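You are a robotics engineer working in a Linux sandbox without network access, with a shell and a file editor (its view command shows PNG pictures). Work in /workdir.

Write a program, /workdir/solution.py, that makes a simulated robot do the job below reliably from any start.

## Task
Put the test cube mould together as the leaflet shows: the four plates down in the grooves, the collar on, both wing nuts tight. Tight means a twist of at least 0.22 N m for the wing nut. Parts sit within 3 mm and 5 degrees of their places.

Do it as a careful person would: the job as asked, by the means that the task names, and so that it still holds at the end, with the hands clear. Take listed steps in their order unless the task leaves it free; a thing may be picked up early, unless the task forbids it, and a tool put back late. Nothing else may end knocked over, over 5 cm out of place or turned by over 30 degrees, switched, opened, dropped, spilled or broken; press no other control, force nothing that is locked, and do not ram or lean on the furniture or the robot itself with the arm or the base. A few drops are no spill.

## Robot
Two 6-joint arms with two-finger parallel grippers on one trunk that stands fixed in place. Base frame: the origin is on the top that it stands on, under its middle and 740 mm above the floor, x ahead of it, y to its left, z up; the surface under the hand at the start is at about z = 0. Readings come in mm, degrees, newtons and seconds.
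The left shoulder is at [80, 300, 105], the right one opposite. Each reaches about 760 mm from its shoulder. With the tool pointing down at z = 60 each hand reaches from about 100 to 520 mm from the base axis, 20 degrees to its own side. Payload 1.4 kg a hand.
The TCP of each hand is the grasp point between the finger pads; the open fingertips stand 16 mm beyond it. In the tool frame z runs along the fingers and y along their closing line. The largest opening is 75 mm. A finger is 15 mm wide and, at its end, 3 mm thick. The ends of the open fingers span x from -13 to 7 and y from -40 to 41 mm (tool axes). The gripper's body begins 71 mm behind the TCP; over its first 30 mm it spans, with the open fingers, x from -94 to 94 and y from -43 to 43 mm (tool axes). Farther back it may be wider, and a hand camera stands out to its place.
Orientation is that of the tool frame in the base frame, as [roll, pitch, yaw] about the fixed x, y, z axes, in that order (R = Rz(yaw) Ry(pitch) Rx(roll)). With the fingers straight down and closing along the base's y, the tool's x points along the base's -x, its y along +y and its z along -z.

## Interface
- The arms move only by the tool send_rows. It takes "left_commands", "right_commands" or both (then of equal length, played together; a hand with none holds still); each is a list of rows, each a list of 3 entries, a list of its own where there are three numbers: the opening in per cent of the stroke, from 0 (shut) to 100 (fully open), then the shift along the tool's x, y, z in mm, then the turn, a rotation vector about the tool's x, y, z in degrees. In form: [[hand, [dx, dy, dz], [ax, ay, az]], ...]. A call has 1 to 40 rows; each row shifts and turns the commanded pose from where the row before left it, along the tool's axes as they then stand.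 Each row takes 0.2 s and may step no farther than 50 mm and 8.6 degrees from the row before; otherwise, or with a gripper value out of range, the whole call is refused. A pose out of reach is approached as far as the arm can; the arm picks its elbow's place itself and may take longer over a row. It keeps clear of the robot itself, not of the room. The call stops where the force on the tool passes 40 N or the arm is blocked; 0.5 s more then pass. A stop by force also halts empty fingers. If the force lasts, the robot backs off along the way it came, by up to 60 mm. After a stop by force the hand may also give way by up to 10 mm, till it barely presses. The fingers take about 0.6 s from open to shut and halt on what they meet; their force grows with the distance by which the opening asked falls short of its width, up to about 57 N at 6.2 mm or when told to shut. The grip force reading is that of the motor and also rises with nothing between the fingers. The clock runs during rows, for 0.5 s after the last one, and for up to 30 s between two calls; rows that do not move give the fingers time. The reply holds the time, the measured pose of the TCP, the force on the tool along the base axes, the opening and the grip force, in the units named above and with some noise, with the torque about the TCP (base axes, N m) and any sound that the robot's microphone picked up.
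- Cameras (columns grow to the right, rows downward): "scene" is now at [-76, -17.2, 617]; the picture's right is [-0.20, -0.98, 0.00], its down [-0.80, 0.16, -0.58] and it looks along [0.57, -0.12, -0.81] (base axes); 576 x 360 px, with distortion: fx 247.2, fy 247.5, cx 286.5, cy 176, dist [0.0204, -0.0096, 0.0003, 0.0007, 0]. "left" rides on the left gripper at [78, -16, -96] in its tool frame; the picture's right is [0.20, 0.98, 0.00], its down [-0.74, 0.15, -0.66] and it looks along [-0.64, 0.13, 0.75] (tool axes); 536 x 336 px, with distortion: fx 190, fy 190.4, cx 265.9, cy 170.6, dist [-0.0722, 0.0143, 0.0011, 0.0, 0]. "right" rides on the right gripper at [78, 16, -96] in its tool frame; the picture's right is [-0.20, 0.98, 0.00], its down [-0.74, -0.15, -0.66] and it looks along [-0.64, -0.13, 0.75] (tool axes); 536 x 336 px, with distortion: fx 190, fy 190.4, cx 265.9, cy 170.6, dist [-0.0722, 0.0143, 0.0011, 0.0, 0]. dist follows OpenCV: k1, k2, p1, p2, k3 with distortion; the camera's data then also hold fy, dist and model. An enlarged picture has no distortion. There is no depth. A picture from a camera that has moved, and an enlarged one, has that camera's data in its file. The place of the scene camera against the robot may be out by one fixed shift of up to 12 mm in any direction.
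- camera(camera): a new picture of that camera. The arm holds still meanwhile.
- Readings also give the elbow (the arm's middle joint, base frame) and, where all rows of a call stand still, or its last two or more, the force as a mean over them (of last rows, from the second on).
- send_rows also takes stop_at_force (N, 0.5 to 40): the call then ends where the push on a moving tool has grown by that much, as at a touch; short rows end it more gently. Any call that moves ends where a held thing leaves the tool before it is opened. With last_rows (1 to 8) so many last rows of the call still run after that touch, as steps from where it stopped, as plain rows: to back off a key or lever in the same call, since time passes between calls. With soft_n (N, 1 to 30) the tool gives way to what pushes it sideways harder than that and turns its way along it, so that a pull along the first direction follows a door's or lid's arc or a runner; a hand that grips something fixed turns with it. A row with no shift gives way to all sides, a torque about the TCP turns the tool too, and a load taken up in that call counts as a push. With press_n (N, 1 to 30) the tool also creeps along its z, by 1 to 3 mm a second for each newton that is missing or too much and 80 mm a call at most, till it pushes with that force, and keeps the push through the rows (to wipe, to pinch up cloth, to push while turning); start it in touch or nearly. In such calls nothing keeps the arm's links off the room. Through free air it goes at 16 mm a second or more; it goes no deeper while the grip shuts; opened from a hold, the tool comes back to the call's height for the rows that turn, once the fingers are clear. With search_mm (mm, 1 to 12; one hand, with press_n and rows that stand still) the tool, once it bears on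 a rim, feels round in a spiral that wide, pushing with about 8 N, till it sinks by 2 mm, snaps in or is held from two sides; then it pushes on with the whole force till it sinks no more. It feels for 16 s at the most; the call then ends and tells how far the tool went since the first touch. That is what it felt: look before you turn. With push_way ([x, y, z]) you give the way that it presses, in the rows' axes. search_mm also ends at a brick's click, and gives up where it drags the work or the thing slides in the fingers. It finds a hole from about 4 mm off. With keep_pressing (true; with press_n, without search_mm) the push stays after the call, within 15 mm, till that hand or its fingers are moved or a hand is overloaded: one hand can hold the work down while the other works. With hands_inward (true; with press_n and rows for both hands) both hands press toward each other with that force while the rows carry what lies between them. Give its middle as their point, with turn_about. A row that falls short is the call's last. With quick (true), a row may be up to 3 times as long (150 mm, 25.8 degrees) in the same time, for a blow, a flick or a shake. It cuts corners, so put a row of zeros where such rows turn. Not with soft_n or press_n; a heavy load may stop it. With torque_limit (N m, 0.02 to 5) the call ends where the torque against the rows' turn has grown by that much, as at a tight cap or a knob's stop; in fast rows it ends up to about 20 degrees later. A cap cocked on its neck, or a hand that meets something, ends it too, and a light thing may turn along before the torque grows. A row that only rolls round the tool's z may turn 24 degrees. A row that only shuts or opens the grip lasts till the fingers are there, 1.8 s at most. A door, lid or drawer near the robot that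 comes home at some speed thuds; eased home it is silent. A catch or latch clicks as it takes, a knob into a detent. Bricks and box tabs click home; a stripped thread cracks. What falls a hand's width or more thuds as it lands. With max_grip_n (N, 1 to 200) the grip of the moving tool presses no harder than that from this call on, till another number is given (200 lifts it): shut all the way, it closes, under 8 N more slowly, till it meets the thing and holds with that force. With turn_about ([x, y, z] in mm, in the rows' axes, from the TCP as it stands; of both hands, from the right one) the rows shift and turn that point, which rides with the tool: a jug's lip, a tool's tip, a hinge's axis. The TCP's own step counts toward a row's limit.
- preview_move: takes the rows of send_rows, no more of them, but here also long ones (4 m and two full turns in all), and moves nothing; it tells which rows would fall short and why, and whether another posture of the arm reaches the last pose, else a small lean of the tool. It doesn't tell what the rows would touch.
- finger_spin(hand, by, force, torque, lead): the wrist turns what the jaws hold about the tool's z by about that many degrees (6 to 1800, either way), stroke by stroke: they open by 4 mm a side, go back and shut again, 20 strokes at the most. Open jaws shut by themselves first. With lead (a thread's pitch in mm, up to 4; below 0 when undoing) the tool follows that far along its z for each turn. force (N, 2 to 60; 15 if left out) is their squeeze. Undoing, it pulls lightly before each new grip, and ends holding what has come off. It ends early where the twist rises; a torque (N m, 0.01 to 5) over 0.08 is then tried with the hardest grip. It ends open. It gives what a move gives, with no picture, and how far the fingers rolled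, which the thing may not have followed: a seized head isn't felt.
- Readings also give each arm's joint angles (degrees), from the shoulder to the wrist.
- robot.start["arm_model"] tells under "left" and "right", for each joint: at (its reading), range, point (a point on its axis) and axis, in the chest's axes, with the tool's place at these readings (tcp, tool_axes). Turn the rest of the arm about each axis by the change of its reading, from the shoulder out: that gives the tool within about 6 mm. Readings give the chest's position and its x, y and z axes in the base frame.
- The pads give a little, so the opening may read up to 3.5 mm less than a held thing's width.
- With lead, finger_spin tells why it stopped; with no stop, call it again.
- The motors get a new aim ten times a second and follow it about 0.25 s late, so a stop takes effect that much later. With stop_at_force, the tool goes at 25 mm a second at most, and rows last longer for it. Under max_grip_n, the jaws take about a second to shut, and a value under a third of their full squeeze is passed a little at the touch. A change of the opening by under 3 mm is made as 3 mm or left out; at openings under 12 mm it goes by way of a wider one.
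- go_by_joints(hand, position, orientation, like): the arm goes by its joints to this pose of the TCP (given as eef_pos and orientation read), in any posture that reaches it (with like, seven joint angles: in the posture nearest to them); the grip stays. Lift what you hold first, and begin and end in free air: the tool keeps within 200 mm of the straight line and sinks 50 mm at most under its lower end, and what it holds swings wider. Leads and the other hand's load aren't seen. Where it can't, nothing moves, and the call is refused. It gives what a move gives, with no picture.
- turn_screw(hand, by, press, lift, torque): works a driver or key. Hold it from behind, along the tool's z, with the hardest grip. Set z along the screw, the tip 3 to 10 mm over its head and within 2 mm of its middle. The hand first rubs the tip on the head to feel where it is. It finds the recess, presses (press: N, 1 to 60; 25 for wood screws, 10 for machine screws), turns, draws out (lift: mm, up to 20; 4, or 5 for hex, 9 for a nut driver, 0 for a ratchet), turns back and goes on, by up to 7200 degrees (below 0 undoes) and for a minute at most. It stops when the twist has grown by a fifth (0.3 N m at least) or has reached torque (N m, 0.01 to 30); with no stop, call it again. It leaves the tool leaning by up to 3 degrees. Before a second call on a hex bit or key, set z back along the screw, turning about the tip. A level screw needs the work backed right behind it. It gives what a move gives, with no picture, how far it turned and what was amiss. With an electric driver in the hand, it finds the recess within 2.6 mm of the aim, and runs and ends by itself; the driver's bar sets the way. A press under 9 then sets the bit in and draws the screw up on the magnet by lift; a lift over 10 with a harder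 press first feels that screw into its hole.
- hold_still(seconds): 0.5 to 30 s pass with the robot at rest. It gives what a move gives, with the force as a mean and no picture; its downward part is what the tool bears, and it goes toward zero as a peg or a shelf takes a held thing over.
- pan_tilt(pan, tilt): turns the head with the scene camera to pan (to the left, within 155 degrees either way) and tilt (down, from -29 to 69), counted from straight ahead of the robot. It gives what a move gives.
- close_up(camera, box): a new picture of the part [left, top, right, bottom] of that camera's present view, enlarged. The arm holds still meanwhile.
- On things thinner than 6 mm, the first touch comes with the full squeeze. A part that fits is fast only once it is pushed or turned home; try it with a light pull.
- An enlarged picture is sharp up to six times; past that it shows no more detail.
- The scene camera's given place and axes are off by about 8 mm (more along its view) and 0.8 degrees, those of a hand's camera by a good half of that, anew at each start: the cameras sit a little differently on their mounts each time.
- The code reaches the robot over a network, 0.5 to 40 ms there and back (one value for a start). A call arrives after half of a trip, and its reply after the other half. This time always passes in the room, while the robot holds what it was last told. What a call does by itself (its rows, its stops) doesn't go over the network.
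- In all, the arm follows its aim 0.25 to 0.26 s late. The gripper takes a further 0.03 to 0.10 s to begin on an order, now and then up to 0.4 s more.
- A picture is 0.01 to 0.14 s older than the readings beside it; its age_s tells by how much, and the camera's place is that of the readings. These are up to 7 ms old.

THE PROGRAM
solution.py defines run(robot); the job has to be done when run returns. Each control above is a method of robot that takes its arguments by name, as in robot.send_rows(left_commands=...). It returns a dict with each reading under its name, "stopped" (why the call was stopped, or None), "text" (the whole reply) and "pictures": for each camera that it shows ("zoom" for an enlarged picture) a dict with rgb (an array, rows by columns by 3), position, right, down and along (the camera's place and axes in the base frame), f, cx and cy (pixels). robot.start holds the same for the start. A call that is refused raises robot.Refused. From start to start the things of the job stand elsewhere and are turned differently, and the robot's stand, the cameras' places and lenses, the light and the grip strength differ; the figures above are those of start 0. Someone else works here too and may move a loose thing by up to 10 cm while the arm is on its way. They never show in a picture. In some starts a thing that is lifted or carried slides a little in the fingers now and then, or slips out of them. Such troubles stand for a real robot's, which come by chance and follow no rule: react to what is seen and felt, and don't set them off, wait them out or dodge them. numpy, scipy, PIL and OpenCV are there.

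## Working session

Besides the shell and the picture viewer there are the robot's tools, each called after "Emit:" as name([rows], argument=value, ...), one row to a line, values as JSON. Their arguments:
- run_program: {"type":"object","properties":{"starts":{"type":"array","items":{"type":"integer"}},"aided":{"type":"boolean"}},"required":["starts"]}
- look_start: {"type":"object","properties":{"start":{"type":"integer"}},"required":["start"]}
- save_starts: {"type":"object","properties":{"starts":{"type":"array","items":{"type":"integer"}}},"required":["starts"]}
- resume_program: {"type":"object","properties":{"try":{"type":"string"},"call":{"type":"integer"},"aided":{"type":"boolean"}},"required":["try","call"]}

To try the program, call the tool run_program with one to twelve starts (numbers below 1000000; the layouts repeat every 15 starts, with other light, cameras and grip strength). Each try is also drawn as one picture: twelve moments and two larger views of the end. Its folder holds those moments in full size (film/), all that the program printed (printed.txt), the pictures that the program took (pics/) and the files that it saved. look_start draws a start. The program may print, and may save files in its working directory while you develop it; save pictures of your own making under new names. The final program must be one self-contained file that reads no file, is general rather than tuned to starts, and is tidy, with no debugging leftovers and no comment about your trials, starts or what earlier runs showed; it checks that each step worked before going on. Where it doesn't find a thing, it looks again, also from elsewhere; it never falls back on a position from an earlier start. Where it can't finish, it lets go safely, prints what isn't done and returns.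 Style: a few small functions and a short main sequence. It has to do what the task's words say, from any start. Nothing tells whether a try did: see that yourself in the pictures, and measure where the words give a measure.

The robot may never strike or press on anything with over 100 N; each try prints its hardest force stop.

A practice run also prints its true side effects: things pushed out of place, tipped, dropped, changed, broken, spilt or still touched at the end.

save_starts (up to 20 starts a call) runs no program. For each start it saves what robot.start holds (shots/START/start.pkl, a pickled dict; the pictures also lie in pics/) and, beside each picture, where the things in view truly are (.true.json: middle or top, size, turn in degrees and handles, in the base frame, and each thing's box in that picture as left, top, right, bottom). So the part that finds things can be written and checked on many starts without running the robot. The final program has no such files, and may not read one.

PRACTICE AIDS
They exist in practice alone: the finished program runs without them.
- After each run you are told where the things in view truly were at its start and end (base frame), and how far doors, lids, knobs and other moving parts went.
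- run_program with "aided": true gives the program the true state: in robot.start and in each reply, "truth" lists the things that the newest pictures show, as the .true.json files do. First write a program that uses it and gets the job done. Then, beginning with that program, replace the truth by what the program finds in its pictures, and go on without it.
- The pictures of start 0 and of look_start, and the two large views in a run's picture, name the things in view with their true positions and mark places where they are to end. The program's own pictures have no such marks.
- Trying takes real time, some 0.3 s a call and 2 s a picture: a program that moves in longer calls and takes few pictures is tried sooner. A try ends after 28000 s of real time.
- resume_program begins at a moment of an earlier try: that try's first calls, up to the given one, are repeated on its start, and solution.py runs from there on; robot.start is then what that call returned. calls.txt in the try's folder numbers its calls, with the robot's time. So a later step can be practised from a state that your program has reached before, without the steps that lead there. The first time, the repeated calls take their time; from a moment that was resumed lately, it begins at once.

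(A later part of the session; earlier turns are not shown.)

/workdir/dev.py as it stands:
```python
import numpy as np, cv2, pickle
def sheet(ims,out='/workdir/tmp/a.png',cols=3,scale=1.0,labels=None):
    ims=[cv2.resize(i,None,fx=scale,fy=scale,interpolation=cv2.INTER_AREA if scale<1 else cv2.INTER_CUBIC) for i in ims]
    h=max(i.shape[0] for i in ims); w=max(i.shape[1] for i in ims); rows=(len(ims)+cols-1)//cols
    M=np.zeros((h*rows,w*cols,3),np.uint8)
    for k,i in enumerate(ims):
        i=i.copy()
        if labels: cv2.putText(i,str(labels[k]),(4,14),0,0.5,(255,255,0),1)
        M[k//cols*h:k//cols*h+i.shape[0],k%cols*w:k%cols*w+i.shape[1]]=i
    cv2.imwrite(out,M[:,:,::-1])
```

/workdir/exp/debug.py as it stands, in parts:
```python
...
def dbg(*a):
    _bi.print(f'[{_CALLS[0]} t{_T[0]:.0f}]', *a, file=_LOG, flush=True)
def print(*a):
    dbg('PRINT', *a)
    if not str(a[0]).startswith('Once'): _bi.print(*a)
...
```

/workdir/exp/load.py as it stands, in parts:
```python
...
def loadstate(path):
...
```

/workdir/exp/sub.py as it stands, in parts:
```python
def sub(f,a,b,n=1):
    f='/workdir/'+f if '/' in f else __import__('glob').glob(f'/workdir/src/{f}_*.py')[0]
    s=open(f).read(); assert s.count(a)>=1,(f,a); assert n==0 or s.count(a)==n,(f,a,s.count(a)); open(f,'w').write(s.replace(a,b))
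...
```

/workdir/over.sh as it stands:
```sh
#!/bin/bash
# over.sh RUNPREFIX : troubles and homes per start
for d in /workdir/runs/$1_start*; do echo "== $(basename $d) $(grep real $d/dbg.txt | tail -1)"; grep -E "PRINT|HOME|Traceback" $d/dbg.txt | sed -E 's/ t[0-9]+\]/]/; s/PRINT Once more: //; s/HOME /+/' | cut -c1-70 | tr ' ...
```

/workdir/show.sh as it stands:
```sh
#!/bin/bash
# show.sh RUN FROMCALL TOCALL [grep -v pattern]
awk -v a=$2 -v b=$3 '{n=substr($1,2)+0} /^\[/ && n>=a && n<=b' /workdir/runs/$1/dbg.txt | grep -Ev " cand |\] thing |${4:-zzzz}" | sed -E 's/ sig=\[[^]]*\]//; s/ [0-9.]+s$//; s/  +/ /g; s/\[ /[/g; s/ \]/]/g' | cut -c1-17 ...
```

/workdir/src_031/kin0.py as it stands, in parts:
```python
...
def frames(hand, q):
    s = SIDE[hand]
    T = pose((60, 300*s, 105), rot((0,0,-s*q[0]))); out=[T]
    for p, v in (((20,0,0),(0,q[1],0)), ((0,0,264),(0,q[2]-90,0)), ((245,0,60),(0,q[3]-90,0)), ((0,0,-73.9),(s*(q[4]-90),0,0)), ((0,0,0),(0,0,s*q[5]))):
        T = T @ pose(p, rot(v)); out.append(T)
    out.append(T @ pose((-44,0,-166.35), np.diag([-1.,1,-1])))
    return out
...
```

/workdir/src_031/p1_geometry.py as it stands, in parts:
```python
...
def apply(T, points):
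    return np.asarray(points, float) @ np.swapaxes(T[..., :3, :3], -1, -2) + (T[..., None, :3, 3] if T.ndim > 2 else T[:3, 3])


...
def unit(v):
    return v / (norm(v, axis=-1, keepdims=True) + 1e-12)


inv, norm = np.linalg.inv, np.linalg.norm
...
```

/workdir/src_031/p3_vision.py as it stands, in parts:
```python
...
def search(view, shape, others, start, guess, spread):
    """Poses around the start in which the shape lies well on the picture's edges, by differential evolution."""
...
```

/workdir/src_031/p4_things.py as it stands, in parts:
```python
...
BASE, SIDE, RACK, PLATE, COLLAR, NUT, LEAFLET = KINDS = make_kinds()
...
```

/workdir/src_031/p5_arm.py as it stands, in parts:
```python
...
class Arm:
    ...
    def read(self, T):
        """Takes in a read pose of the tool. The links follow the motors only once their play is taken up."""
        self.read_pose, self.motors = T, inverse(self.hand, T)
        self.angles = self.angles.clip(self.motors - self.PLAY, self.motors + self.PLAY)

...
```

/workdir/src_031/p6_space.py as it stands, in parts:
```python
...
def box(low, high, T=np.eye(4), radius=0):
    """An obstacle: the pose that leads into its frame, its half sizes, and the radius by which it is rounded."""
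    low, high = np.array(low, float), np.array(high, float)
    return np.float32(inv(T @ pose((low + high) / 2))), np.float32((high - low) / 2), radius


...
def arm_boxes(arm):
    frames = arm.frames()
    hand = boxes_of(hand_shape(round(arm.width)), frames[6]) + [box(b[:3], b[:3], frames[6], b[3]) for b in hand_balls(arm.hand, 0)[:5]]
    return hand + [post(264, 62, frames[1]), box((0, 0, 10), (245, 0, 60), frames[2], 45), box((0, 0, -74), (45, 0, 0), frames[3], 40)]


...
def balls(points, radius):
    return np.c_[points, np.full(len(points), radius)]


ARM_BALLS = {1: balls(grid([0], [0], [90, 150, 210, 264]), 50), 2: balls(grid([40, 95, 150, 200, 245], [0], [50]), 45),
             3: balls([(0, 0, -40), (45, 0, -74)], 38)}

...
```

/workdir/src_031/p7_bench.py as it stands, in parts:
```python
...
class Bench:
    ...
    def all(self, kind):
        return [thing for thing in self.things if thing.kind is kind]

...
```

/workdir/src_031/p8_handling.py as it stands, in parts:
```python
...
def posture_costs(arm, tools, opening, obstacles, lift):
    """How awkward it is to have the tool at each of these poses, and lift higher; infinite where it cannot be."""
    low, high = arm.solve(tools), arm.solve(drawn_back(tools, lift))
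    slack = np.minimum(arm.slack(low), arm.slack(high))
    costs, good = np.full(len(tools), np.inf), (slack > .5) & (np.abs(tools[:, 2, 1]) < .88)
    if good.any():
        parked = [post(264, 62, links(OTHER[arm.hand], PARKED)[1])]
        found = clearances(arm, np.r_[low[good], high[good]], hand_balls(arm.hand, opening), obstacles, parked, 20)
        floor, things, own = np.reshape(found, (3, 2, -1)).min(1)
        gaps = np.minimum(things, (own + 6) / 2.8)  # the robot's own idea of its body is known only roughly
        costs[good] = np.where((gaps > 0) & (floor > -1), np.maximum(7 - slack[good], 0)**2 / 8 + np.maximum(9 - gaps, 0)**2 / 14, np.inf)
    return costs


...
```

```bash
cd /workdir; ./over.sh 031 2>&1 | cut -c1-220 | head -150
```

```text
== 031_start41 [1032 t2563] real 2528s
[64] +side [94] +side [128] +plate [144] the plate slipped out of the fingers [229] +plate [263] +plate [295] +plate [314] the collar slipped out of the fingers [366] +collar [560] +nut [941] +nut [1030] PRINT The mould 
== 031_start43 [1243 t3159] real 3557s
[70] +side [102] +side [135] +plate [165] +plate [195] +plate [220] +plate [254] +collar [432] +nut [439] the nut is not where it was [614] the nut is not found [640] the nut is not where it was [767] no way found to mov
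== 031_start45 [832 t2262] real 2336s
[109] +side [140] +side [183] +plate [214] +plate [254] +plate [307] +plate [340] +collar [512] +nut [548] no way found to move the nut [566] no way found to move the nut [586] no way found to move the nut [602] no way f
== 031_start46 [852 t2318] real 2439s
[108] +side [138] +side [172] +plate [205] +plate [234] +plate [267] +plate [305] +collar [366] the nut was not caught [383] no way found to move the nut [401] no way found to move the nut [418] no way found to move the 
== 031_start48 [966 t2497] real 2895s
[59] +side [92] +side [123] +plate [210] +plate [243] +plate [261] the plate slipped out of the fingers [293] the plate slipped out of the fingers [448] +plate [482] +collar [655] +nut [701] the nut slipped out of the fi
== 031_start49 [725 t1774] real 1964s
[57] +side [86] +side [119] +plate [150] +plate [182] +plate [210] +plate [244] +collar [427] +nut [628] +nut [723] PRINT The mould is together and both nuts are tight. 
== 031_start50 [808 t2069] real 2400s
[83] +side [117] +side [146] +plate [173] +plate [202] +plate [232] +plate [269] +collar [465] +nut [548] the nut slipped out of the fingers [584] the nut slipped out of the fingers [627] no way found to move the nut [64
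== 031_start51 [1128 t2737] real 3119s
[60] +side [104] +side [135] +plate [166] +plate [249] +plate [294] +plate [638] +collar [838] +nut [1038] +nut [1126] PRINT The mould is together and both nuts are tight. 
== 031_start52 [987 t2251] real 2547s
[83] +side [114] +side [161] +plate [203] +plate [231] +plate [330] +plate [359] +collar [529] +nut [894] +nut [985] PRINT The mould is together and both nuts are tight. 
== 031_start59 [844 t2224] real 2452s
[78] +side [107] +side [136] +plate [166] +plate [220] +plate [250] +plate [286] +collar [556] +nut [599] no way found to move the nut [613] no way found to move the nut [626] no way found to move the nut [642] no way fo
== 031_start68 [772 t1921] real 2110s
[126] +side [156] +side [191] the left arm cannot reach that far [205] the plate is not where it was [299] +plate [327] +plate [372] +plate [429] +plate [464] +collar [664] +nut [731] no way found to move the nut [738] t
== 031_start69 [759 t1997] real 2286s
[79] +side [135] +side [166] +plate [200] +plate [229] +plate [256] +plate [289] +collar [478] +nut [518] no way found to move the nut [534] no way found to move the nut [548] no way found to move the nut [561] no way fo
```

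```bash
cd /workdir; cat src/p3_vision.py | sed -n 1,400p | grep -n "as_euler\|def \|^class " | head -80; cat exp/sub.py; cat exp/layouts.py | head -40; ls runs/*/states/*side2.pkl | awk -F/ '{print $2}' | sort -u | tr '\n' ' '
```

```text
6:def doubt(surprise):
11:class View:
14:    def __init__(self, picture, T, own=()):
21:    def shifted(self, by):
26:    def project(self, points):
30:    def beneath(self, pixel, z):
35:    def indices(self, points):
40:    def frames(self, pixels):
43:    def sample(self, image, pixels, border=cv2.BORDER_REPLICATE):
47:    def edges(self):
58:    def edge_maps(self, blur):
68:    def blind(self):
71:    def outline(self, corners):
76:    def cover(self, placed, grow=0):
81:    def depths(self, placed):
94:def unhidden(points, eye, placed):
101:def seen_edges(view, shape, T, others):
108:def edge_pixels(view, shape, T, k):
120:def edge_offsets(view, pixels, normals, reach):
134:class Fit:
141:    def __init__(self, views, shape, others, start, guess, spread, reaches=(3, 2, 1.5, 1.5)):
162:    def measure(self, view, shape, k, about, reach):
169:def search(view, shape, others, start, guess, spread):
184:        def merits(steps):
206:def best_fit(view, shape, others, guesses, spread, hints=()):
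214:class Testimony:
220:    def __init__(self, view, likeness, taken, others):
227:    def merits(self, shape, T):
231:        def shown(points):
245:class Inquest:
248:    def __init__(self, testimonies, shape, others, centres):
255:    def gaps(self, T):
261:    def merits(self, T):
266:    def shaken(self, T, by):
271:    def guesses(self, count=8000):
287:    def on_bench(self, T):
292:    def fitted(self, T, tilt):
304:    def ranked(self, starts, tilt):
310:    def verdict(self, twin):
319:def colours(view, wood):
323:    def ramp(value, zero, one):
333:def wood_tone(view):
340:def grid(xs, ys, zs):
344:class Pattern:
347:    def __init__(self, colour, inside, outside, cell, rest=np.eye(4)):
355:    def of(cls, colour, shape, z, cell, gap, rest=np.eye(4)):
364:    def spot(self, view, image, centre, reach, least=.3):
def sub(f,a,b,n=1):
    f='/workdir/'+f if '/' in f else __import__('glob').glob(f'/workdir/src/{f}_*.py')[0]
    s=open(f).read(); assert s.count(a)>=1,(f,a); assert n==0 or s.count(a)==n,(f,a,s.count(a)); open(f,'w').write(s.replace(a,b))
def cut(f,a,b,new):
    "replace from a up to (not including) b"
    f='/workdir/'+f if '/' in f else __import__('glob').glob(f'/workdir/src/{f}_*.py')[0]
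    s=open(f).read(); i=s.index(a); j=s.index(b,i+1) if b else len(s); open(f,'w').write(s[:i]+new+s[j:])
import json,glob,os
def truth(s):
    th={}
    for k in (s%15,s%15+15,s%15+30,s%15+45):
      for c in ('scene','left','right'):
        f=f'/workdir/shots/{k}/pics/000_{c}.true.json'
        if os.path.exists(f):
          for t in json.load(open(f))['things']: th[(t['name'],tuple(t['centre']))]=t
    return list(th.values())
015_start1 015_start4 025_start0 025_start1 025_start11 025_start13 025_start2 025_start3 025_start5 025_start6 025_start7 025_start8 025_start9 028_start30 028_start31 028_start32 028_start33 028_start34 028_start36 028_start37 028_start38 028_start39 028_start40 028_start42 028_start44 031_start41 031_start43 031_start45 031_start46 031_start48 031_start49 031_start50 031_start51 031_start52 031_start59 031_start68 031_start69 
```

```bash
cd /workdir; sed -n 245,381p src/p3_vision.py
```

```text
class Inquest:
    """Finds how a fallen part lies near one of the centres, from several testimonies and from what it could rest on."""

    def __init__(self, testimonies, shape, others, centres):
        self.testimonies, self.shape, self.others, self.centres = testimonies, shape, others, centres
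        self.chance, self.size = np.random.default_rng(0), np.ptp(shape.corners[:, 0])
        self.above = View({'rgb': np.zeros((500, 500, 3)), 'f': 1e5, 'cx': 250, 'cy': 250}, shift(*centres[0, :2], 1e5) @ turn(x=180))
        ground = np.maximum(1e5 - self.above.depths(others), 0)
        self.grounds = np.array([change(ground, np.ones((5, 5))) for change in (cv2.erode, cv2.dilate)])

    def gaps(self, T):
        """How high the part's points are above what lies beneath, with that taken a little narrower and a little wider."""
        points = apply(T, np.r_[self.shape.sample(100), self.shape.skin[0][:50]])
        v, u = self.above.indices(points)
        return points[..., 2] - self.grounds[:, v, u]

    def merits(self, T):
        sunk, aloft = self.gaps(T)
        unlikely = (-sunk - 1).clip(0, 8).mean(1) / 4 + (aloft.min(1) - 1).clip(0, 10) / 60
        return np.mean([testimony.merits(self.shape, T) for testimony in self.testimonies], 0) - unlikely

    def shaken(self, T, by):
        steps = self.chance.normal(size=(len(T), 6)) * by * self.chance.random((len(T), 1)) * (self.chance.random((len(T), 6)) < .6)
        turns = Rotation.from_rotvec(steps[:, 3:] * 2 / (self.size + 40)) * Rotation.from_matrix(T[:, :3, :3])
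        return poses(apply(T, [self.shape.middle])[:, 0] + steps[:, :3], turns) @ pose(-self.shape.middle)

    def guesses(self, count=8000):
        """Drops the part at random and shakes the best of those poses into better ones."""
        chance = self.chance
        square = facing_anywhere(chance, count) * Rotation.create_group('O')[chance.integers(24, size=count)]
        places = chance.choice(self.centres, count) + chance.normal(size=(count, 3)) * (4 + self.size / 8)
        T = self.shaken(poses(places, square) @ pose(-self.shape.middle), 25)
        T[:, 2, 3] -= self.gaps(T).min(2)[chance.integers(2, size=count), np.arange(count)]
        scores = np.concatenate([self.merits(part) for part in np.split(T, 20)])
        for kept, steps, by in ((300, 25, 14), (80, 60, 7), (20, 60, 3)):
            T, scores = (a[np.argsort(-scores)[:kept]] for a in (T, scores))
            for _ in range(steps):
                trials = self.shaken(T, by)
                trial_scores = self.merits(trials)
                T, scores = np.where((trial_scores > scores)[:, None, None], trials, T), np.maximum(scores, trial_scores)
        return T

    def on_bench(self, T):
        """The pose, brought to rest on the bench if it is about that low."""
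        lowest = self.shape.lowest(T)
        return shift(z=-lowest) @ T if lowest < 2.5 else T

    def fitted(self, T, tilt):
        """The fit from a pose that may tilt by so much, with each camera allowed to be a few mm off."""
        views, spread = [testimony.view for testimony in self.testimonies], spread_of((4, 4, 4, tilt, tilt, 8))
        start = T
        for leeway, reaches in ((3, (12, 8, 5, 3)), (1.5, (5, 3))):
            fits = [Fit([view], self.shape, self.others, start, start, spread_of([leeway] * 3 + [.5] * 3), reaches) for view in views]
            common = np.mean([fit.drift[:3] for fit in fits], 0) * (1, 1, 0)
            views = [view.shifted(common - fit.drift[:3]) for view, fit in zip(views, fits)]
            fit = Fit(views, self.shape, self.others, pose(common) @ start, T, spread, (6, 4, 2, 2))
            start = fit.T
        return fit

    def ranked(self, starts, tilt):
        """The fits from these poses as (merit, fit) pairs, the best first."""
        fits = [self.fitted(self.on_bench(T), tilt) for T in starts]
        edges = np.array([(fit.score - .3) * fit.extent for fit in fits]) / max(fit.extent + 1 for fit in fits)
        return sorted(zip(self.merits(np.array([fit.T for fit in fits])) + edges, fits), key=lambda pair: -pair[0])

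    def verdict(self, twin):
        """The best (merit, fit) pair; the part is rather taken to lie square than askew."""
        middle = self.shape.middle
        flips = [pose(middle) @ turn(*axis) @ pose(-middle) for axis in 180 * np.eye(4, 3)] + [twin]
        starts = [fit.T @ flip for _, fit in self.ranked(self.guesses(), 8)[:3] for flip in flips]
        askew, square = self.ranked(starts, 8)[0], self.ranked([levelled(T, apply(T, middle)) for T in starts], .1)[0]
        return askew if askew[0] > square[0] + .05 else square


def colours(view, wood):
    """How much each pixel looks like each material (0 to 1), judged against the tone of the wood."""
    light, warm, green = np.moveaxis(view.tone - np.float32(wood), 2, 0)

    def ramp(value, zero, one):
        return np.clip((value - zero) / (one - zero), 0, 1)

    grey = ramp(warm, -.15, -.4) * ramp(green, .4, .25)
    paper = ramp(np.abs(light - .4), .3, .15) * ramp(np.abs(warm + .37), .22, .12) * ramp(np.abs(green), .22, .14)
    painted, brass = ramp(green, .25, .5), ramp(warm, .2, .45) * ramp(light, -.9, -.3)
    return {'metal': grey * ramp(light, -.8, -.4), 'green': painted, 'brass': brass, 'any': np.max([grey, painted, brass], 0),
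            'paper': cv2.morphologyEx(paper, cv2.MORPH_CLOSE, np.ones((15, 15)))}


def wood_tone(view):
    """The tone of the bench top, or None where too little of it shows."""
    light, warm, green = np.moveaxis(view.tone, 2, 0)
    woody = (warm > .33) & (warm < .9) & (np.abs(green - .1) < .15) & (light > 4.4)
    return np.median(view.tone[woody], 0) if woody.mean() > .05 else None


def grid(xs, ys, zs):
    return np.stack(np.meshgrid(xs, ys, zs), -1).reshape(-1, 3).astype(float)


class Pattern:
    """How a part in one resting pose shows: points that have its colour, and points around that have not."""

    def __init__(self, colour, inside, outside, cell, rest=np.eye(4)):
        self.colour, self.cell, self.rest = colour, cell, rest
        self.marks = ((inside, 1 / len(inside)), (outside, -1.6 / len(outside)))
        self.pad = int(norm(outside[:, :2], axis=1).max() / cell) + 2
        span = 180 if np.allclose(inside[:, :2].mean(0), 0, atol=.5) else 360
        self.yaws = np.arange(0, span, np.clip(np.degrees(1.2 / self.pad), 3, 15))

    @classmethod
    def of(cls, colour, shape, z, cell, gap, rest=np.eye(4)):
        """The pattern of the shape's outline from above, taken to lie at height z."""
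        half = np.abs(apply(rest, shape.points)[:, :2]).max(0)
        points = grid(*(np.arange(-n, n + 1) * cell for n in (half + gap) // cell + 2), [z])
        below, eye = apply(inv(rest), points - (0, 0, 99)), apply(inv(rest), (0, 0, 1e5))
        solid, near, far = (shape.hides(below, eye, margin) for margin in (0, gap, gap + cell))
        inside, outside = points[solid], points[far & ~near]
        return cls(colour, inside[::len(inside) // 100 + 1], outside[::len(outside) // 100 + 1], cell, rest)

    def spot(self, view, image, centre, reach, least=.3):
        """Where on the bench, within reach of centre, the pattern shows: (score, pose) pairs."""
        count = int(reach / self.cell) + self.pad
        ticks = np.arange(-count, count + 1) * self.cell
        ground = np.stack(np.meshgrid(ticks + centre[0], ticks + centre[1], [0]), -1)[:, :, 0]
        image = np.float32(np.where(view.blind, 0, image - .15))
        layers = [(points[points[:, 2] == z], view.sample(image * weight, view.project(ground + (0, 0, z)), cv2.BORDER_CONSTANT))
                  for points, weight in self.marks for z in np.unique(points[:, 2])]
        size = len(ticks) - 2 * self.pad
        best, best_yaw = np.full((size, size), -1, np.float32), np.zeros((size, size))
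        for yaw in self.yaws:
            score = np.full((size, size), -.1, np.float32)
            for points, layer in layers:
                for u, v in np.round(apply(turn(z=yaw), points)[:, :2] / self.cell).astype(int) + self.pad:
                    score += layer[v:v + size, u:u + size]
            best_yaw[score > best], best = yaw, np.maximum(score, best)
        peaks = np.argwhere((best > least) & (best == cv2.dilate(best, np.ones((13, 13)))))
        return [(best[v, u], pose(ground[v + self.pad, u + self.pad]) @ turn(z=best_yaw[v, u]) @ self.rest) for v, u in peaks]
```

```bash
cd /workdir; python3 - <<'E'
exec(open('exp/sub.py').read())
sub('p8',"(floor > -1)","(floor > -3)")
sub('p6',"3: balls([(0, 0, -40), (45, 0, -74)], 38)}","3: balls([(0, 0, -40), (40, 0, -74), (74, 0, -74)], 37)}")
sub('p6',"box((0, 0, -74), (45, 0, 0), frames[3], 40)]","box((0, 0, -74), (70, 0, 0), frames[3], 40)]")
E
python3 - <<'E'
exec(open('exp/load.py').read())
S={0:'031_start45',1:'031_start46',2:'028_start32',3:'031_start48',4:'031_start49',5:'031_start50',6:'031_start51',7:'031_start52',8:'031_start68',9:'031_start69',10:'028_start40',11:'031_start41',12:'028_start42',13:'031_start43',14:'031_start59'}
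for L,s in S.items():
    b=loadstate(s+'/states/*_side2.pkl')
    out=[]
    for t in b.all(NUT):
        m=t.middle; r=norm((m[0]-60,abs(m[1])-300)); ro=norm((m[0]-60,abs(m[1])+300))
        radial=unit(np.r_[m[0]-60,m[1]-300*np.sign(m[1]),0])
        ax=t.T[:3,2]; ang=np.degrees(np.arctan2(np.cross(radial,ax)[2],radial@ax))
        out.append(f'({m[0]:.0f},{m[1]:.0f}) r{r:.0f}/{ro:.0f} axis{ang:.0f} tilt{np.degrees(np.arccos(t.T[2,2])):.0f} roll{np.degrees(np.arcsin(t.T[2,0])):.0f}')
    st=apply(b.mould.T,[(-120,0,0),(120,0,0)])
    print(L,' | '.join(out),' studs',[(int(p[0]),int(p[1]),int(norm((p[0]-60,abs(p[1])-300)))) for p in st])
E
```

```text
0 (118,215) r102/519 axis-111 tilt90 roll-0 | (507,120) r481/613 axis-173 tilt91 roll1  studs [(292, 153, 274), (340, -81, 355)]
1 (484,396) r435/815 axis-52 tilt91 roll-0 | (429,445) r397/831 axis-24 tilt90 roll0  studs [(227, 266, 170), (465, 239, 410)]
2 (292,203) r251/554 axis175 tilt90 roll-5 | (268,356) r216/688 axis3 tilt88 roll1  studs [(176, 73, 254), (373, -63, 392)]
3 (366,254) r310/633 axis48 tilt90 roll6 | (211,326) r154/644 axis-10 tilt89 roll-4  studs [(155, -29, 286), (200, 206, 169)]
4 (352,199) r308/578 axis47 tilt92 roll4 | (412,42) r436/491 axis-170 tilt90 roll1  studs [(202, 136, 216), (222, -102, 255)]
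5 (411,383) r361/768 axis72 tilt89 roll1 | (156,395) r135/702 axis-19 tilt91 roll-0  studs [(263, 173, 239), (271, 413, 240)]
6 (358,127) r344/521 axis-138 tilt91 roll-5 | (225,68) r285/403 axis116 tilt90 roll4  studs [(289, 29, 354), (397, -185, 356)]
7 (386,112) r376/525 axis153 tilt90 roll-1 | (422,270) r363/675 axis-95 tilt90 roll-1  studs [(273, 13, 357), (485, -99, 470)]
8 (148,121) r200/430 axis-29 tilt90 roll0 | (162,300) r102/608 axis134 tilt89 roll0  studs [(317, 110, 320), (381, 341, 323)]
9 (227,-48) r302/386 axis-77 tilt89 roll-0 | (82,71) r230/371 axis160 tilt90 roll-1  studs [(148, -199, 134), (381, -140, 358)]
10 (328,424) r295/772 axis-106 tilt90 roll-0 | (305,498) r314/834 axis148 tilt92 roll1  studs [(171, 261, 118), (383, 148, 357)]
11 (210,365) r164/682 axis-6 tilt90 roll0 | (395,357) r339/737 axis177 tilt90 roll-0  studs [(247, 54, 308), (486, 35, 501)]
12 (254,230) r206/564 axis-104 tilt90 roll0 | (400,-6) r449/457 axis117 tilt90 roll-0  studs [(117, -121, 187), (354, -158, 326)]
13 (408,155) r378/573 axis-132 tilt91 roll-0 | (225,-199) r194/525 axis-33 tilt83 roll18  studs [(116, 42, 263), (284, -128, 282)]
14 (171,201) r149/513 axis158 tilt90 roll-4 | (413,186) r371/600 axis-105 tilt86 roll1  studs [(142, -83, 231), (381, -61, 399)]
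```

```bash
cd /workdir; python3 - <<'E'
import glob,re,numpy as np
from scipy.spatial.transform import Rotation as R
for f in sorted(glob.glob('runs/02[58]_start*/dbg.txt')+glob.glob('runs/031_start*/dbg.txt')):
    L=open(f).read().split('\n')
    for i,l in enumerate(L):
        if 'PLAN' in l and ' pick ' in l and ' nut(' in l:
            m=re.search(r'nut\(([^|]*)\|([^)]*)\) (g\d+)',l)
            # last nut fit before the grip
            last=None;w=None;out=''
            for k in L[i+1:i+200]:
                if w is None and ' nut sc=' in k: last=k
                if w is None and re.search(r'grip \w+ 0 ->',k): w=k.split('->')[1].split()[0]
                if 'TROUBLE' in k: out+=k.split('TROUBLE')[1]; break
                if 'PLAN' in k:
                    if out: break
                    out=k.split('PLAN')[1].split()[1]+':'
            if not last: continue
            e=[float(x) for x in re.search(r'\|([^)]*)\)',last).group(1).split(',')]
            M=R.from_euler('xyz',e,degrees=True).as_matrix()
            print(f.split('/')[1],l.split()[0],m.group(3),'tilt %.0f roll %.0f'%(np.degrees(np.arccos(M[2,2])),np.degrees(np.arcsin(M[2,0]))),'w',w,out)
E
```

```text
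028_start30 [341 g15 tilt 90 roll 0 w 37.7 insert:
028_start30 [593 g37 tilt 113 roll -1 w None  the right arm fell short of its aim
028_start30 [602 g37 tilt 114 roll -1 w None  the right arm fell short of its aim
028_start30 [608 g37 tilt 114 roll -1 w None  the right arm fell short of its aim
028_start30 [615 g37 tilt 114 roll -0 w None  the right arm fell short of its aim
028_start30 [621 g37 tilt 114 roll -0 w None  the right arm fell short of its aim
028_start30 [627 g37 tilt 114 roll -0 w None  the right arm fell short of its aim
028_start30 [635 g37 tilt 114 roll -0 w None  the right arm fell short of its aim
028_start31 [315 g23 tilt 91 roll -0 w 37.7 set_down:
028_start31 [353 g4 tilt 110 roll 1 w 37.7 insert: the nut was not caught
028_start31 [560 g24 tilt 90 roll 0 w 38.0  the nut slipped out of the fingers
028_start31 [587 g37 tilt 114 roll -1 w None  the nut was not caught
028_start31 [608 g37 tilt 115 roll 1 w 37.7 insert: the left arm fell short of its aim
028_start32 [267 g14 tilt 91 roll -1 w 37.7 insert:
028_start32 [434 g26 tilt 88 roll -1 w 37.9 insert: the nut was not caught
028_start33 [328 g27 tilt 89 roll 0 w None  the nut was not caught
028_start33 [348 g6 tilt 88 roll -0 w None  the nut was not caught
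028_start33 [370 g5 tilt 88 roll 1 w 37.8 insert: the left hand met something
028_start33 [415 g9 tilt 1 roll -1 w 37.8 insert:
028_start33 [588 g25 tilt 93 roll 14 w None  the nut is not where it was
028_start33 [609 g5 tilt 90 roll -3 w 37.2 insert: the left arm fell short of its aim
028_start36 [370 g14 tilt 90 roll 0 w 37.8 insert:
028_start36 [559 g14 tilt 90 roll 0 w 37.8 insert:
028_start37 [326 g14 tilt 90 roll -0 w 37.8 insert: the nut was not caught
028_start37 [531 g27 tilt 90 roll -2 w 37.8 insert: the nut was not caught
028_start39 [369 g16 tilt 90 roll -2 w None  the left arm fell short of its aim
028_start40 [293 g14 tilt 90 roll -1 w 37.7 insert:
028_start40 [458 g14 tilt 90 roll 0 w 38.0 insert:
028_start42 [273 g27 tilt 90 roll 2 w 41.0  the nut was not caught
028_start42 [300 g6 tilt 90 roll 9 w 37.8 insert:
028_start42 [474 g14 tilt 90 roll -0 w 38.2 insert: the nut was not caught
028_start44 [254 g14 tilt 90 roll -0 w 37.9 insert:
028_start44 [462 g22 tilt 90 roll -3 w 37.6 put_away: no place found to set the nut down
031_start41 [366 g27 tilt 90 roll 0 w 37.8 insert:
031_start41 [560 g14 tilt 90 roll -0 w 38.1 insert:
031_start43 [254 g14 tilt 90 roll 0 w 37.8 insert:
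031_start43 [871 g6 tilt 89 roll 1 w 37.8 insert: the nut slipped out of the fingers
031_start43 [982 g10 tilt 1 roll -0 w 37.8 insert:
031_start45 [340 g15 tilt 90 roll 0 w 37.7 insert:
031_start45 [698 g37 tilt 115 roll 1 w None  the right arm fell short of its aim
031_start45 [708 g37 tilt 115 roll 1 w None  the right arm fell short of its aim
031_start45 [715 g37 tilt 115 roll 1 w None  the right arm fell short of its aim
031_start45 [722 g37 tilt 115 roll 1 w None  the right arm fell short of its aim
031_start45 [759 g6 tilt 89 roll 19 w 0.0  the nut was not caught
031_start46 [305 g23 tilt 91 roll -0 w 38.0 set_down:
031_start46 [353 g6 tilt 93 roll 6 w 0.0  the nut was not caught
031_start46 [548 g37 tilt 115 roll -0 w 37.8 insert:
031_start46 [734 g24 tilt 90 roll 0 w 38.0 set_down:
031_start48 [482 g27 tilt 89 roll -3 w 38.0 insert:
031_start48 [655 g25 tilt 90 roll 3 w 37.7 insert: the nut slipped out of the fingers
031_start49 [244 g14 tilt 90 roll -0 w 37.7 insert:
031_start49 [427 g25 tilt 91 roll 2 w 37.8 insert:
031_start50 [269 g26 tilt 89 roll 1 w 38.0 insert:
031_start50 [529 g4 tilt 83 roll 17 w 36.1 insert: the nut slipped out of the fingers
031_start50 [565 g37 tilt 91 roll -18 w 36.1 insert: the nut slipped out of the fingers
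031_start51 [638 g14 tilt 90 roll -0 w 37.8 insert:
031_start51 [838 g27 tilt 89 roll 3 w 37.8 insert:
031_start52 [359 g14 tilt 90 roll -0 w 37.7 insert:
031_start52 [529 g27 tilt 90 roll -0 w 37.8 insert:
031_start59 [286 g14 tilt 89 roll -0 w 38.1 insert:
031_start59 [556 g22 tilt 89 roll -4 w 38.1 set_down:
031_start59 [814 g4 tilt 115 roll -0 w 37.7 insert: the nut slipped out of the fingers
031_start68 [464 g14 tilt 90 roll -1 w 37.8 insert:
031_start69 [289 g15 tilt 90 roll 0 w 37.7 insert:
031_start69 [478 g17 tilt 89 roll -0 w 38.0 set_down:
```

```bash
cd /workdir; grep -E "PLAN|TROUBLE|VERDICT|TOUCH" runs/031_start51/dbg.txt | awk '{n=substr($1,2)+0} n>=294 && n<=640' | cut -c1-170; echo; grep -E "PLAN|TROUBLE|VERDICT" runs/028_start36/dbg.txt | grep -i -E "collar|VERD" | cut -c1-170
```

```text
[294 t745] PLAN  drag collar(666.3,-281.4,-0.3|0.1,0.0,106.7)  5.3s
[306 t772] TOUCH aim -3.5 at 2.3
[322 t802] VERDICT#159 at [ 681.  -317.7   12. ] merit 1.23 score 0.88 (666.9,-283.5,-1.0|0.1,0.0,-73.3) mid [ 666.9 -283.5    9.2] 29.7s
[322 t802] PLAN  drag collar(666.9,-283.5,-1.0|0.1,0.0,-73.3)  6.4s
[340 t856] TOUCH aim -8.0 at -4.0
[358 t887] VERDICT#166 at [ 658.2 -266.9   12. ] merit 1.30 score 0.89 (666.7,-282.1,-0.7|-0.1,-0.0,106.7) mid [ 666.7 -282.1    9.6] 26.2s
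[358 t887] PLAN  drag collar(666.7,-282.1,-0.7|-0.1,-0.0,106.7)  2.1s
[372 t935] TOUCH aim -3.5 at 2.1
[390 t975] VERDICT#171 at [ 666.6 -320.9   12. ] merit 1.26 score 0.87 (666.6,-283.8,-0.7|-0.0,0.1,106.5) mid [ 666.6 -283.7    9.5] 28.2s
[390 t975] PLAN  drag collar(666.6,-283.8,-0.7|-0.0,0.1,106.5)  3.6s
[403 t1021] TOUCH aim -5.0 at 0.0
[421 t1061] VERDICT#177 at [ 658.6 -244.6   12. ] merit 1.22 score 0.88 (665.3,-280.9,-1.1|0.1,-0.1,-72.8) mid [ 665.3 -280.9    9.2] 22.0s
[421 t1061] PLAN  drag collar(665.3,-280.9,-1.1|0.1,-0.1,-72.8)  3.2s
[435 t1103] TOUCH aim -5.0 at 0.9
[451 t1135] VERDICT#182 at [ 664.2 -301.4   12. ] merit 1.29 score 0.88 (664.2,-280.9,-1.3|0.1,-0.1,-73.5) mid [ 664.2 -280.9    8.9] 32.0s
[451 t1135] PLAN  drag collar(664.2,-280.9,-1.3|0.1,-0.1,-73.5)  4.7s
[466 t1181] TOUCH aim -6.5 at -0.8
[481 t1214] VERDICT#185 at [ 661.6 -282.3   12. ] merit 1.21 score 0.86 (662.5,-283.3,-1.0|-0.1,0.0,106.8) mid [ 662.5 -283.3    9.3] 52.5s
[481 t1214] PLAN  drag collar(662.5,-283.3,-1.0|-0.1,0.0,106.8)  3.1s
[490 t1252] TOUCH aim 2.5 at 9.7
[507 t1284] VERDICT#191 at [ 672.2 -325.9   12. ] merit 1.31 score 0.89 (662.9,-280.8,-1.0|-0.1,0.0,106.9) mid [ 662.9 -280.8    9.3] 35.1s
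[507 t1284] PLAN  drag collar(662.9,-280.8,-1.0|-0.1,0.0,106.9)  7.4s
[523 t1338] TOUCH aim -6.5 at -0.6
[539 t1372] VERDICT#196 at [ 647.3 -235.5   12. ] merit 1.33 score 0.89 (661.4,-278.8,-0.7|-0.0,-0.0,106.8) mid [ 661.4 -278.8    9.5] 51.4s
[539 t1372] PLAN  drag collar(661.4,-278.8,-0.7|-0.0,-0.0,106.8)  3.5s
[556 t1422] TOUCH aim -8.0 at -2.2
[574 t1458] VERDICT#203 at [ 584.5 -270.7   12. ] merit 1.19 score 0.88 (583.3,-291.1,-1.0|-0.0,0.1,86.8) mid [ 583.3 -291.     9.3] 40.4s
[574 t1458] PLAN 13.2 pick right collar(583.3,-291.1,-1.0|-0.0,0.1,86.8) g32 5.0s
[588 t1503] TOUCH aim -0.5 at 0.8
[591 t1507] PLAN 9.0 set_down right (301.4,-363.0,0.0|0.0,0.0,-84.8) 4.0s
[601 t1536] TOUCH aim -2.0 at 0.9
[604 t1540] PLAN 1.3 pick right collar(300.4,-364.4,0.1|-0.0,-0.0,-85.0) g0 0.4s
[616 t1563] TOUCH aim -0.5 at 1.0
[619 t1567] PLAN 4.1 insert right  (0.0,0.0,58.0|0.0,0.0,180.0) 0.1s
[638 t1623] PLAN 1.7 pick right nut(368.0,126.2,7.7|90.6,5.5,-78.0) g14 1.5s

[211 t562] PLAN  drag collar(667.3,-280.6,-0.3|0.1,0.2,106.7)  22.8s
[234 t629] VERDICT#107 at [ 655.1 -236.6   12. ] merit 1.04 score 0.77 (667.4,-282.0,-1.9|-0.0,0.3,105.4) mid [ 667.4 -281.9    8.4] 10.2s
[234 t629] PLAN  drag collar(667.4,-282.0,-1.9|-0.0,0.3,105.4)  17.4s
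[264 t729] VERDICT#110 at [ 619.8 -200.9   12. ] merit 0.88 score 0.67 (662.5,-278.4,-3.1|-0.0,-0.0,107.1) mid [ 662.5 -278.4    7.2] 11.5s
[264 t729] PLAN  drag collar(662.5,-278.4,-3.1|-0.0,-0.0,107.1)  7.6s
[294 t833] VERDICT#113 at [ 619.4 -245.4   12. ] merit 0.89 score 0.62 (641.6,-281.6,18.0|180.0,-0.1,121.5) mid [ 641.6 -281.6    7.8] 14.2s
[294 t833] PLAN  drag collar(641.6,-281.6,18.0|180.0,-0.1,121.5)  11.1s
[294 t833] TROUBLE no way found to move the collar
[306 t874] VERDICT#114 at [ 619.1 -237.7   12. ] merit 0.82 score 0.77 (641.9,-282.7,-5.1|-0.1,0.2,121.5) mid [ 641.8 -282.7    5.1] 17.2s
[306 t874] PLAN  drag collar(641.9,-282.7,-5.1|-0.1,0.2,121.5)  9.2s
[306 t874] TROUBLE no way found to move the collar
[319 t918] VERDICT#116 at [ 617.4 -242.2   12. ] merit 1.00 score 0.69 (642.1,-281.0,-0.8|-0.0,-0.1,122.0) mid [ 642.1 -281.     9.4] 10.9s
[319 t918] PLAN 12.4 pick right collar(642.1,-281.0,-0.8|-0.0,-0.1,122.0) g28 9.9s
[343 t999] PLAN 0.7 pick right collar(306.6,-339.6,0.2|-0.2,0.0,-76.9) g0 0.3s
```

```bash
cd /workdir; ./show.sh 031_start50 529 586 'fit#|settle|swing' | cut -c1-150 | head -70; ./show.sh 031_start59 814 844 'fit#|settle|swing' | cut -c1-150 | head -40
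```

```text
[529 t1286] VERDICT#179 at [149.2 444.6 12.] merit 0.97 score 0.67 (135.8,441.2,7.9|-90.1,-17.3,-70.9) mid [147. 445.1 7.9]
[529 t1286] hunt gives 
[529 t1286] PLAN 3.3 pick left nut(135.8,441.2,7.9|-90.1,-17.3,-70.9) g4
[530 t1300] grip left 52 -> 52.0 force 0.2
[536 t1316] line left {'stop_at_force': 25} miss [-0.4 -0. -0.3 0. 0.1 -0.3] F=[-0.3 2. 1.5] w=52.0 
[537 t1318] line left {'stop_at_force': 22} miss [-0.3 -0.2 0.6 -0. 0.3 0.3] F=[-0.6 -0.5 1.2] w=52.0 
[538 t1319] line left miss [-0.2 -0.2 2.7 0. 0.2 0.2] F=[3.6 2. 11.5] w=52.0 
[538 t1319] TOUCH aim 2.5 at 5.2
[539 t1320] grip left 0 -> 36.1 force 49.8
[541 t1322] held moved [-0. 0.2 -0.2 16.3 2.2 2.8] w 36.1
[541 t1322] PLAN 1.3 insert left (120.0,0.0,85.5|0.0,0.0,150.0)
[547 t1336] held moved [0.8 -0. 0.8 0.6 7.1 -0.8] w 36.1
[548 t1340] STOPPED send_rows stopped in row 4 (left hand): the held thing left the tool; the commanded pose is now the measured one
[548 t1340] TROUBLE the nut slipped out of the fingers
[548 t1340] PRINT Once more: the nut slipped out of the fingers
[549 t1341] grip left 52 -> 51.5 force 0.0
[549 t1341] HUNT nut(270.8,407.8,88.4|-1.1,-1.2,-123.0)
[555 t1352] traces left [826. 629.] [231. 398.] [266. 381.]
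[565 t1376] VERDICT#192 at [265.6 381.5 12.] merit 0.63 score 0.70 (260.1,409.3,87.8|-90.6,18.3,-128.7) mid [269.3 401.9 87.7]
[565 t1376] hunt gives 
[565 t1376] PLAN 10.9 pick left nut(260.1,409.3,87.8|-90.6,18.3,-128.7) g37
[566 t1393] grip left 52 -> 51.5 force 0.0
[571 t1404] line left {'stop_at_force': 25} miss [-0.3 -1.1 1.3 -0.5 0.2 -0.3] F=[-2.4 0.6 0.4] w=51.5 
[572 t1405] line left miss [0.2 -0. 1. 0.2 0.1 -0.6] F=[3.1 2. 2.3] w=51.5 
[573 t1406] line left miss [-0. 0.4 -0.4 0.3 -0.1 -0.5] F=[2.6 1.5 1.4] w=51.5 
[574 t1408] line left {'stop_at_force': 22} miss [-1.4 -0.8 -0.8 -0.2 0.2 -0.4] F=[0.8 0.5 1.6] w=51.5 
[575 t1409] line left miss [-0.8 -0.4 -1. -0.3 0.3 -0.3] F=[-3.2 -2. -1.4] w=51.5 
[576 t1410] line left miss [0.6 -0.3 -0.1 -0.3 -0.1 -0.3] F=[-1.3 -0.8 -2.2] w=51.5 
[577 t1411] line left miss [-0.4 -0.6 -0. 0. -0. -0.5] F=[2.9 2.6 0.9] w=51.5 
[578 t1412] line left miss [-0.5 -0.4 0.2 0. -0.1 -0.5] F=[0.9 0.1 5.2] w=51.5 
[579 t1414] line left miss [-0.6 -0.2 1.3 0. -0.1 -0.4] F=[3.8 -0.3 10.8] w=51.5 
[579 t1414] TOUCH aim -0.5 at 0.8
[580 t1415] grip left 0 -> 36.1 force 49.5
[582 t1417] held moved [-0.7 -0.7 -0. 18.9 -0.3 -1.8] w 36.1
[582 t1417] PLAN 5.3 insert left (120.0,0.0,85.5|0.0,0.0,165.0)
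[584 t1430] STOPPED send_rows stopped in row 14 (left hand): the held thing left the tool; the commanded pose is now the measured one
[584 t1430] TROUBLE the nut slipped out of the fingers
[584 t1430] PRINT Once more: the nut slipped out of the fingers
[585 t1431] grip left 52 -> 51.5 force 0.1
[585 t1431] HUNT nut(308.7,399.0,120.5|-3.1,2.2,-108.5)
[814 t2144] VERDICT#229 at [302.5 115.4 12.] merit 0.83 score 0.65 (297.3,105.5,15.0|-115.2,0.4,-27.3) mid [302.2 115. 9.9]
[814 t2144] hunt gives 
[814 t2144] PLAN 2.6 pick left nut(297.3,105.5,15.0|-115.2,0.4,-27.3) g4
[815 t2158] grip left 52 -> 51.7 force 0.2
[820 t2166] line left {'stop_at_force': 25} miss [0.3 0.3 -0. 0.3 -0.1 -0.] F=[0. -0.9 1.8] w=51.7 
[821 t2168] line left {'stop_at_force': 22} miss [0.6 -0.1 -0.3 0.2 0. 0.1] F=[-0.1 -0.2 1.5] w=51.7 
[822 t2169] line left miss [-0.9 -0.8 0.8 -0.4 0.3 0.3] F=[1.9 1.9 2.8] w=51.7 
[823 t2170] line left miss [-0.5 -0.9 2. -0.4 0.3 0.2] F=[-4.3 1.1 2.5] w=51.7 
[824 t2171] line left miss [-1. -1. 3.3 -0.7 0.4 0.4] F=[3.8 1.5 5.3] w=51.7 
[825 t2172] line left miss [-0.7 -1.1 4.5 -0.7 0.3 0.4] F=[5.6 8.8 11.4] w=51.7 
[825 t2172] TOUCH aim -2.0 at 2.4
[826 t2173] grip left 0 -> 37.7 force 56.7
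[828 t2176] held moved [3.7 -0.1 2.5 0.1 -5.6 -1.3] w 37.7
[828 t2176] PLAN 1.3 insert left (-120.0,0.0,85.5|0.0,0.0,120.0)
[834 t2195] held moved [0.1 -0.1 0.6 -0.3 2.7 0.6] w 37.7
[835 t2197] line left miss [-0.5 1.3 -0.6 0.3 -0.2 -0.1] F=[-5.3 1.4 -0.3] w=37.7 
[836 t2198] line left miss [-0.2 -0.1 0.1 0.1 0.1 -0.1] F=[-3.9 2.1 -0.3] w=37.7 
[837 t2198] held moved [-0.1 0. 0.3 -0.2 0. -0.1] w 37.7
[837 t2198] SIGHT [-0.5 -0.1 6.2 0. -0.2 -0.] ekf [-0.8 -0.6 6.4 0.1 -0.1 0.2]
[838 t2201] line left miss [0.8 -0.8 1.3 -0.4 -0.3 -0.] F=[3.1 -2.1 0.1] w=37.7 
[839 t2202] line left miss [0.6 -1. -0.6 -0.3 -0.1 0.] F=[0.8 -1.4 1.5] w=37.7 
[840 t2206] STOPPED send_rows stopped in row 14 (left hand): the held thing left the tool; the commanded pose is now the measured one
[840 t2206] TROUBLE the nut slipped out of the fingers
[840 t2206] PRINT Once more: the nut slipped out of the fingers
[841 t2207] grip left 52 -> 51.7 force 0.1
[842 t2210] TROUBLE too much has gone wrong
[842 t2210] PRINT Giving up: too much has gone wrong. Not done: 1 x nut, tightening the nuts
[844 t2224] cal left [-2.7 -0.2 0.3 2.6 -0.6 -0.2 0.7 0.2 -0.6 0.5 0.4 1.1 -0. -0. 0.1 0.2 0.2 0.] gap [0.6 2.4 1.8 3.7 6.2 3.6]
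[844 t2224] cal right [1.8 -0.2 -0.2 -2.5 0.7 4.4 0.5 0.6 0.2 -0.1 -0.8 4.5 -0. -0. 0. -0. 0. -0.] gap [0.4 2.4 1.3 5.8 4.9 4.2]
[844 t2224] real
```

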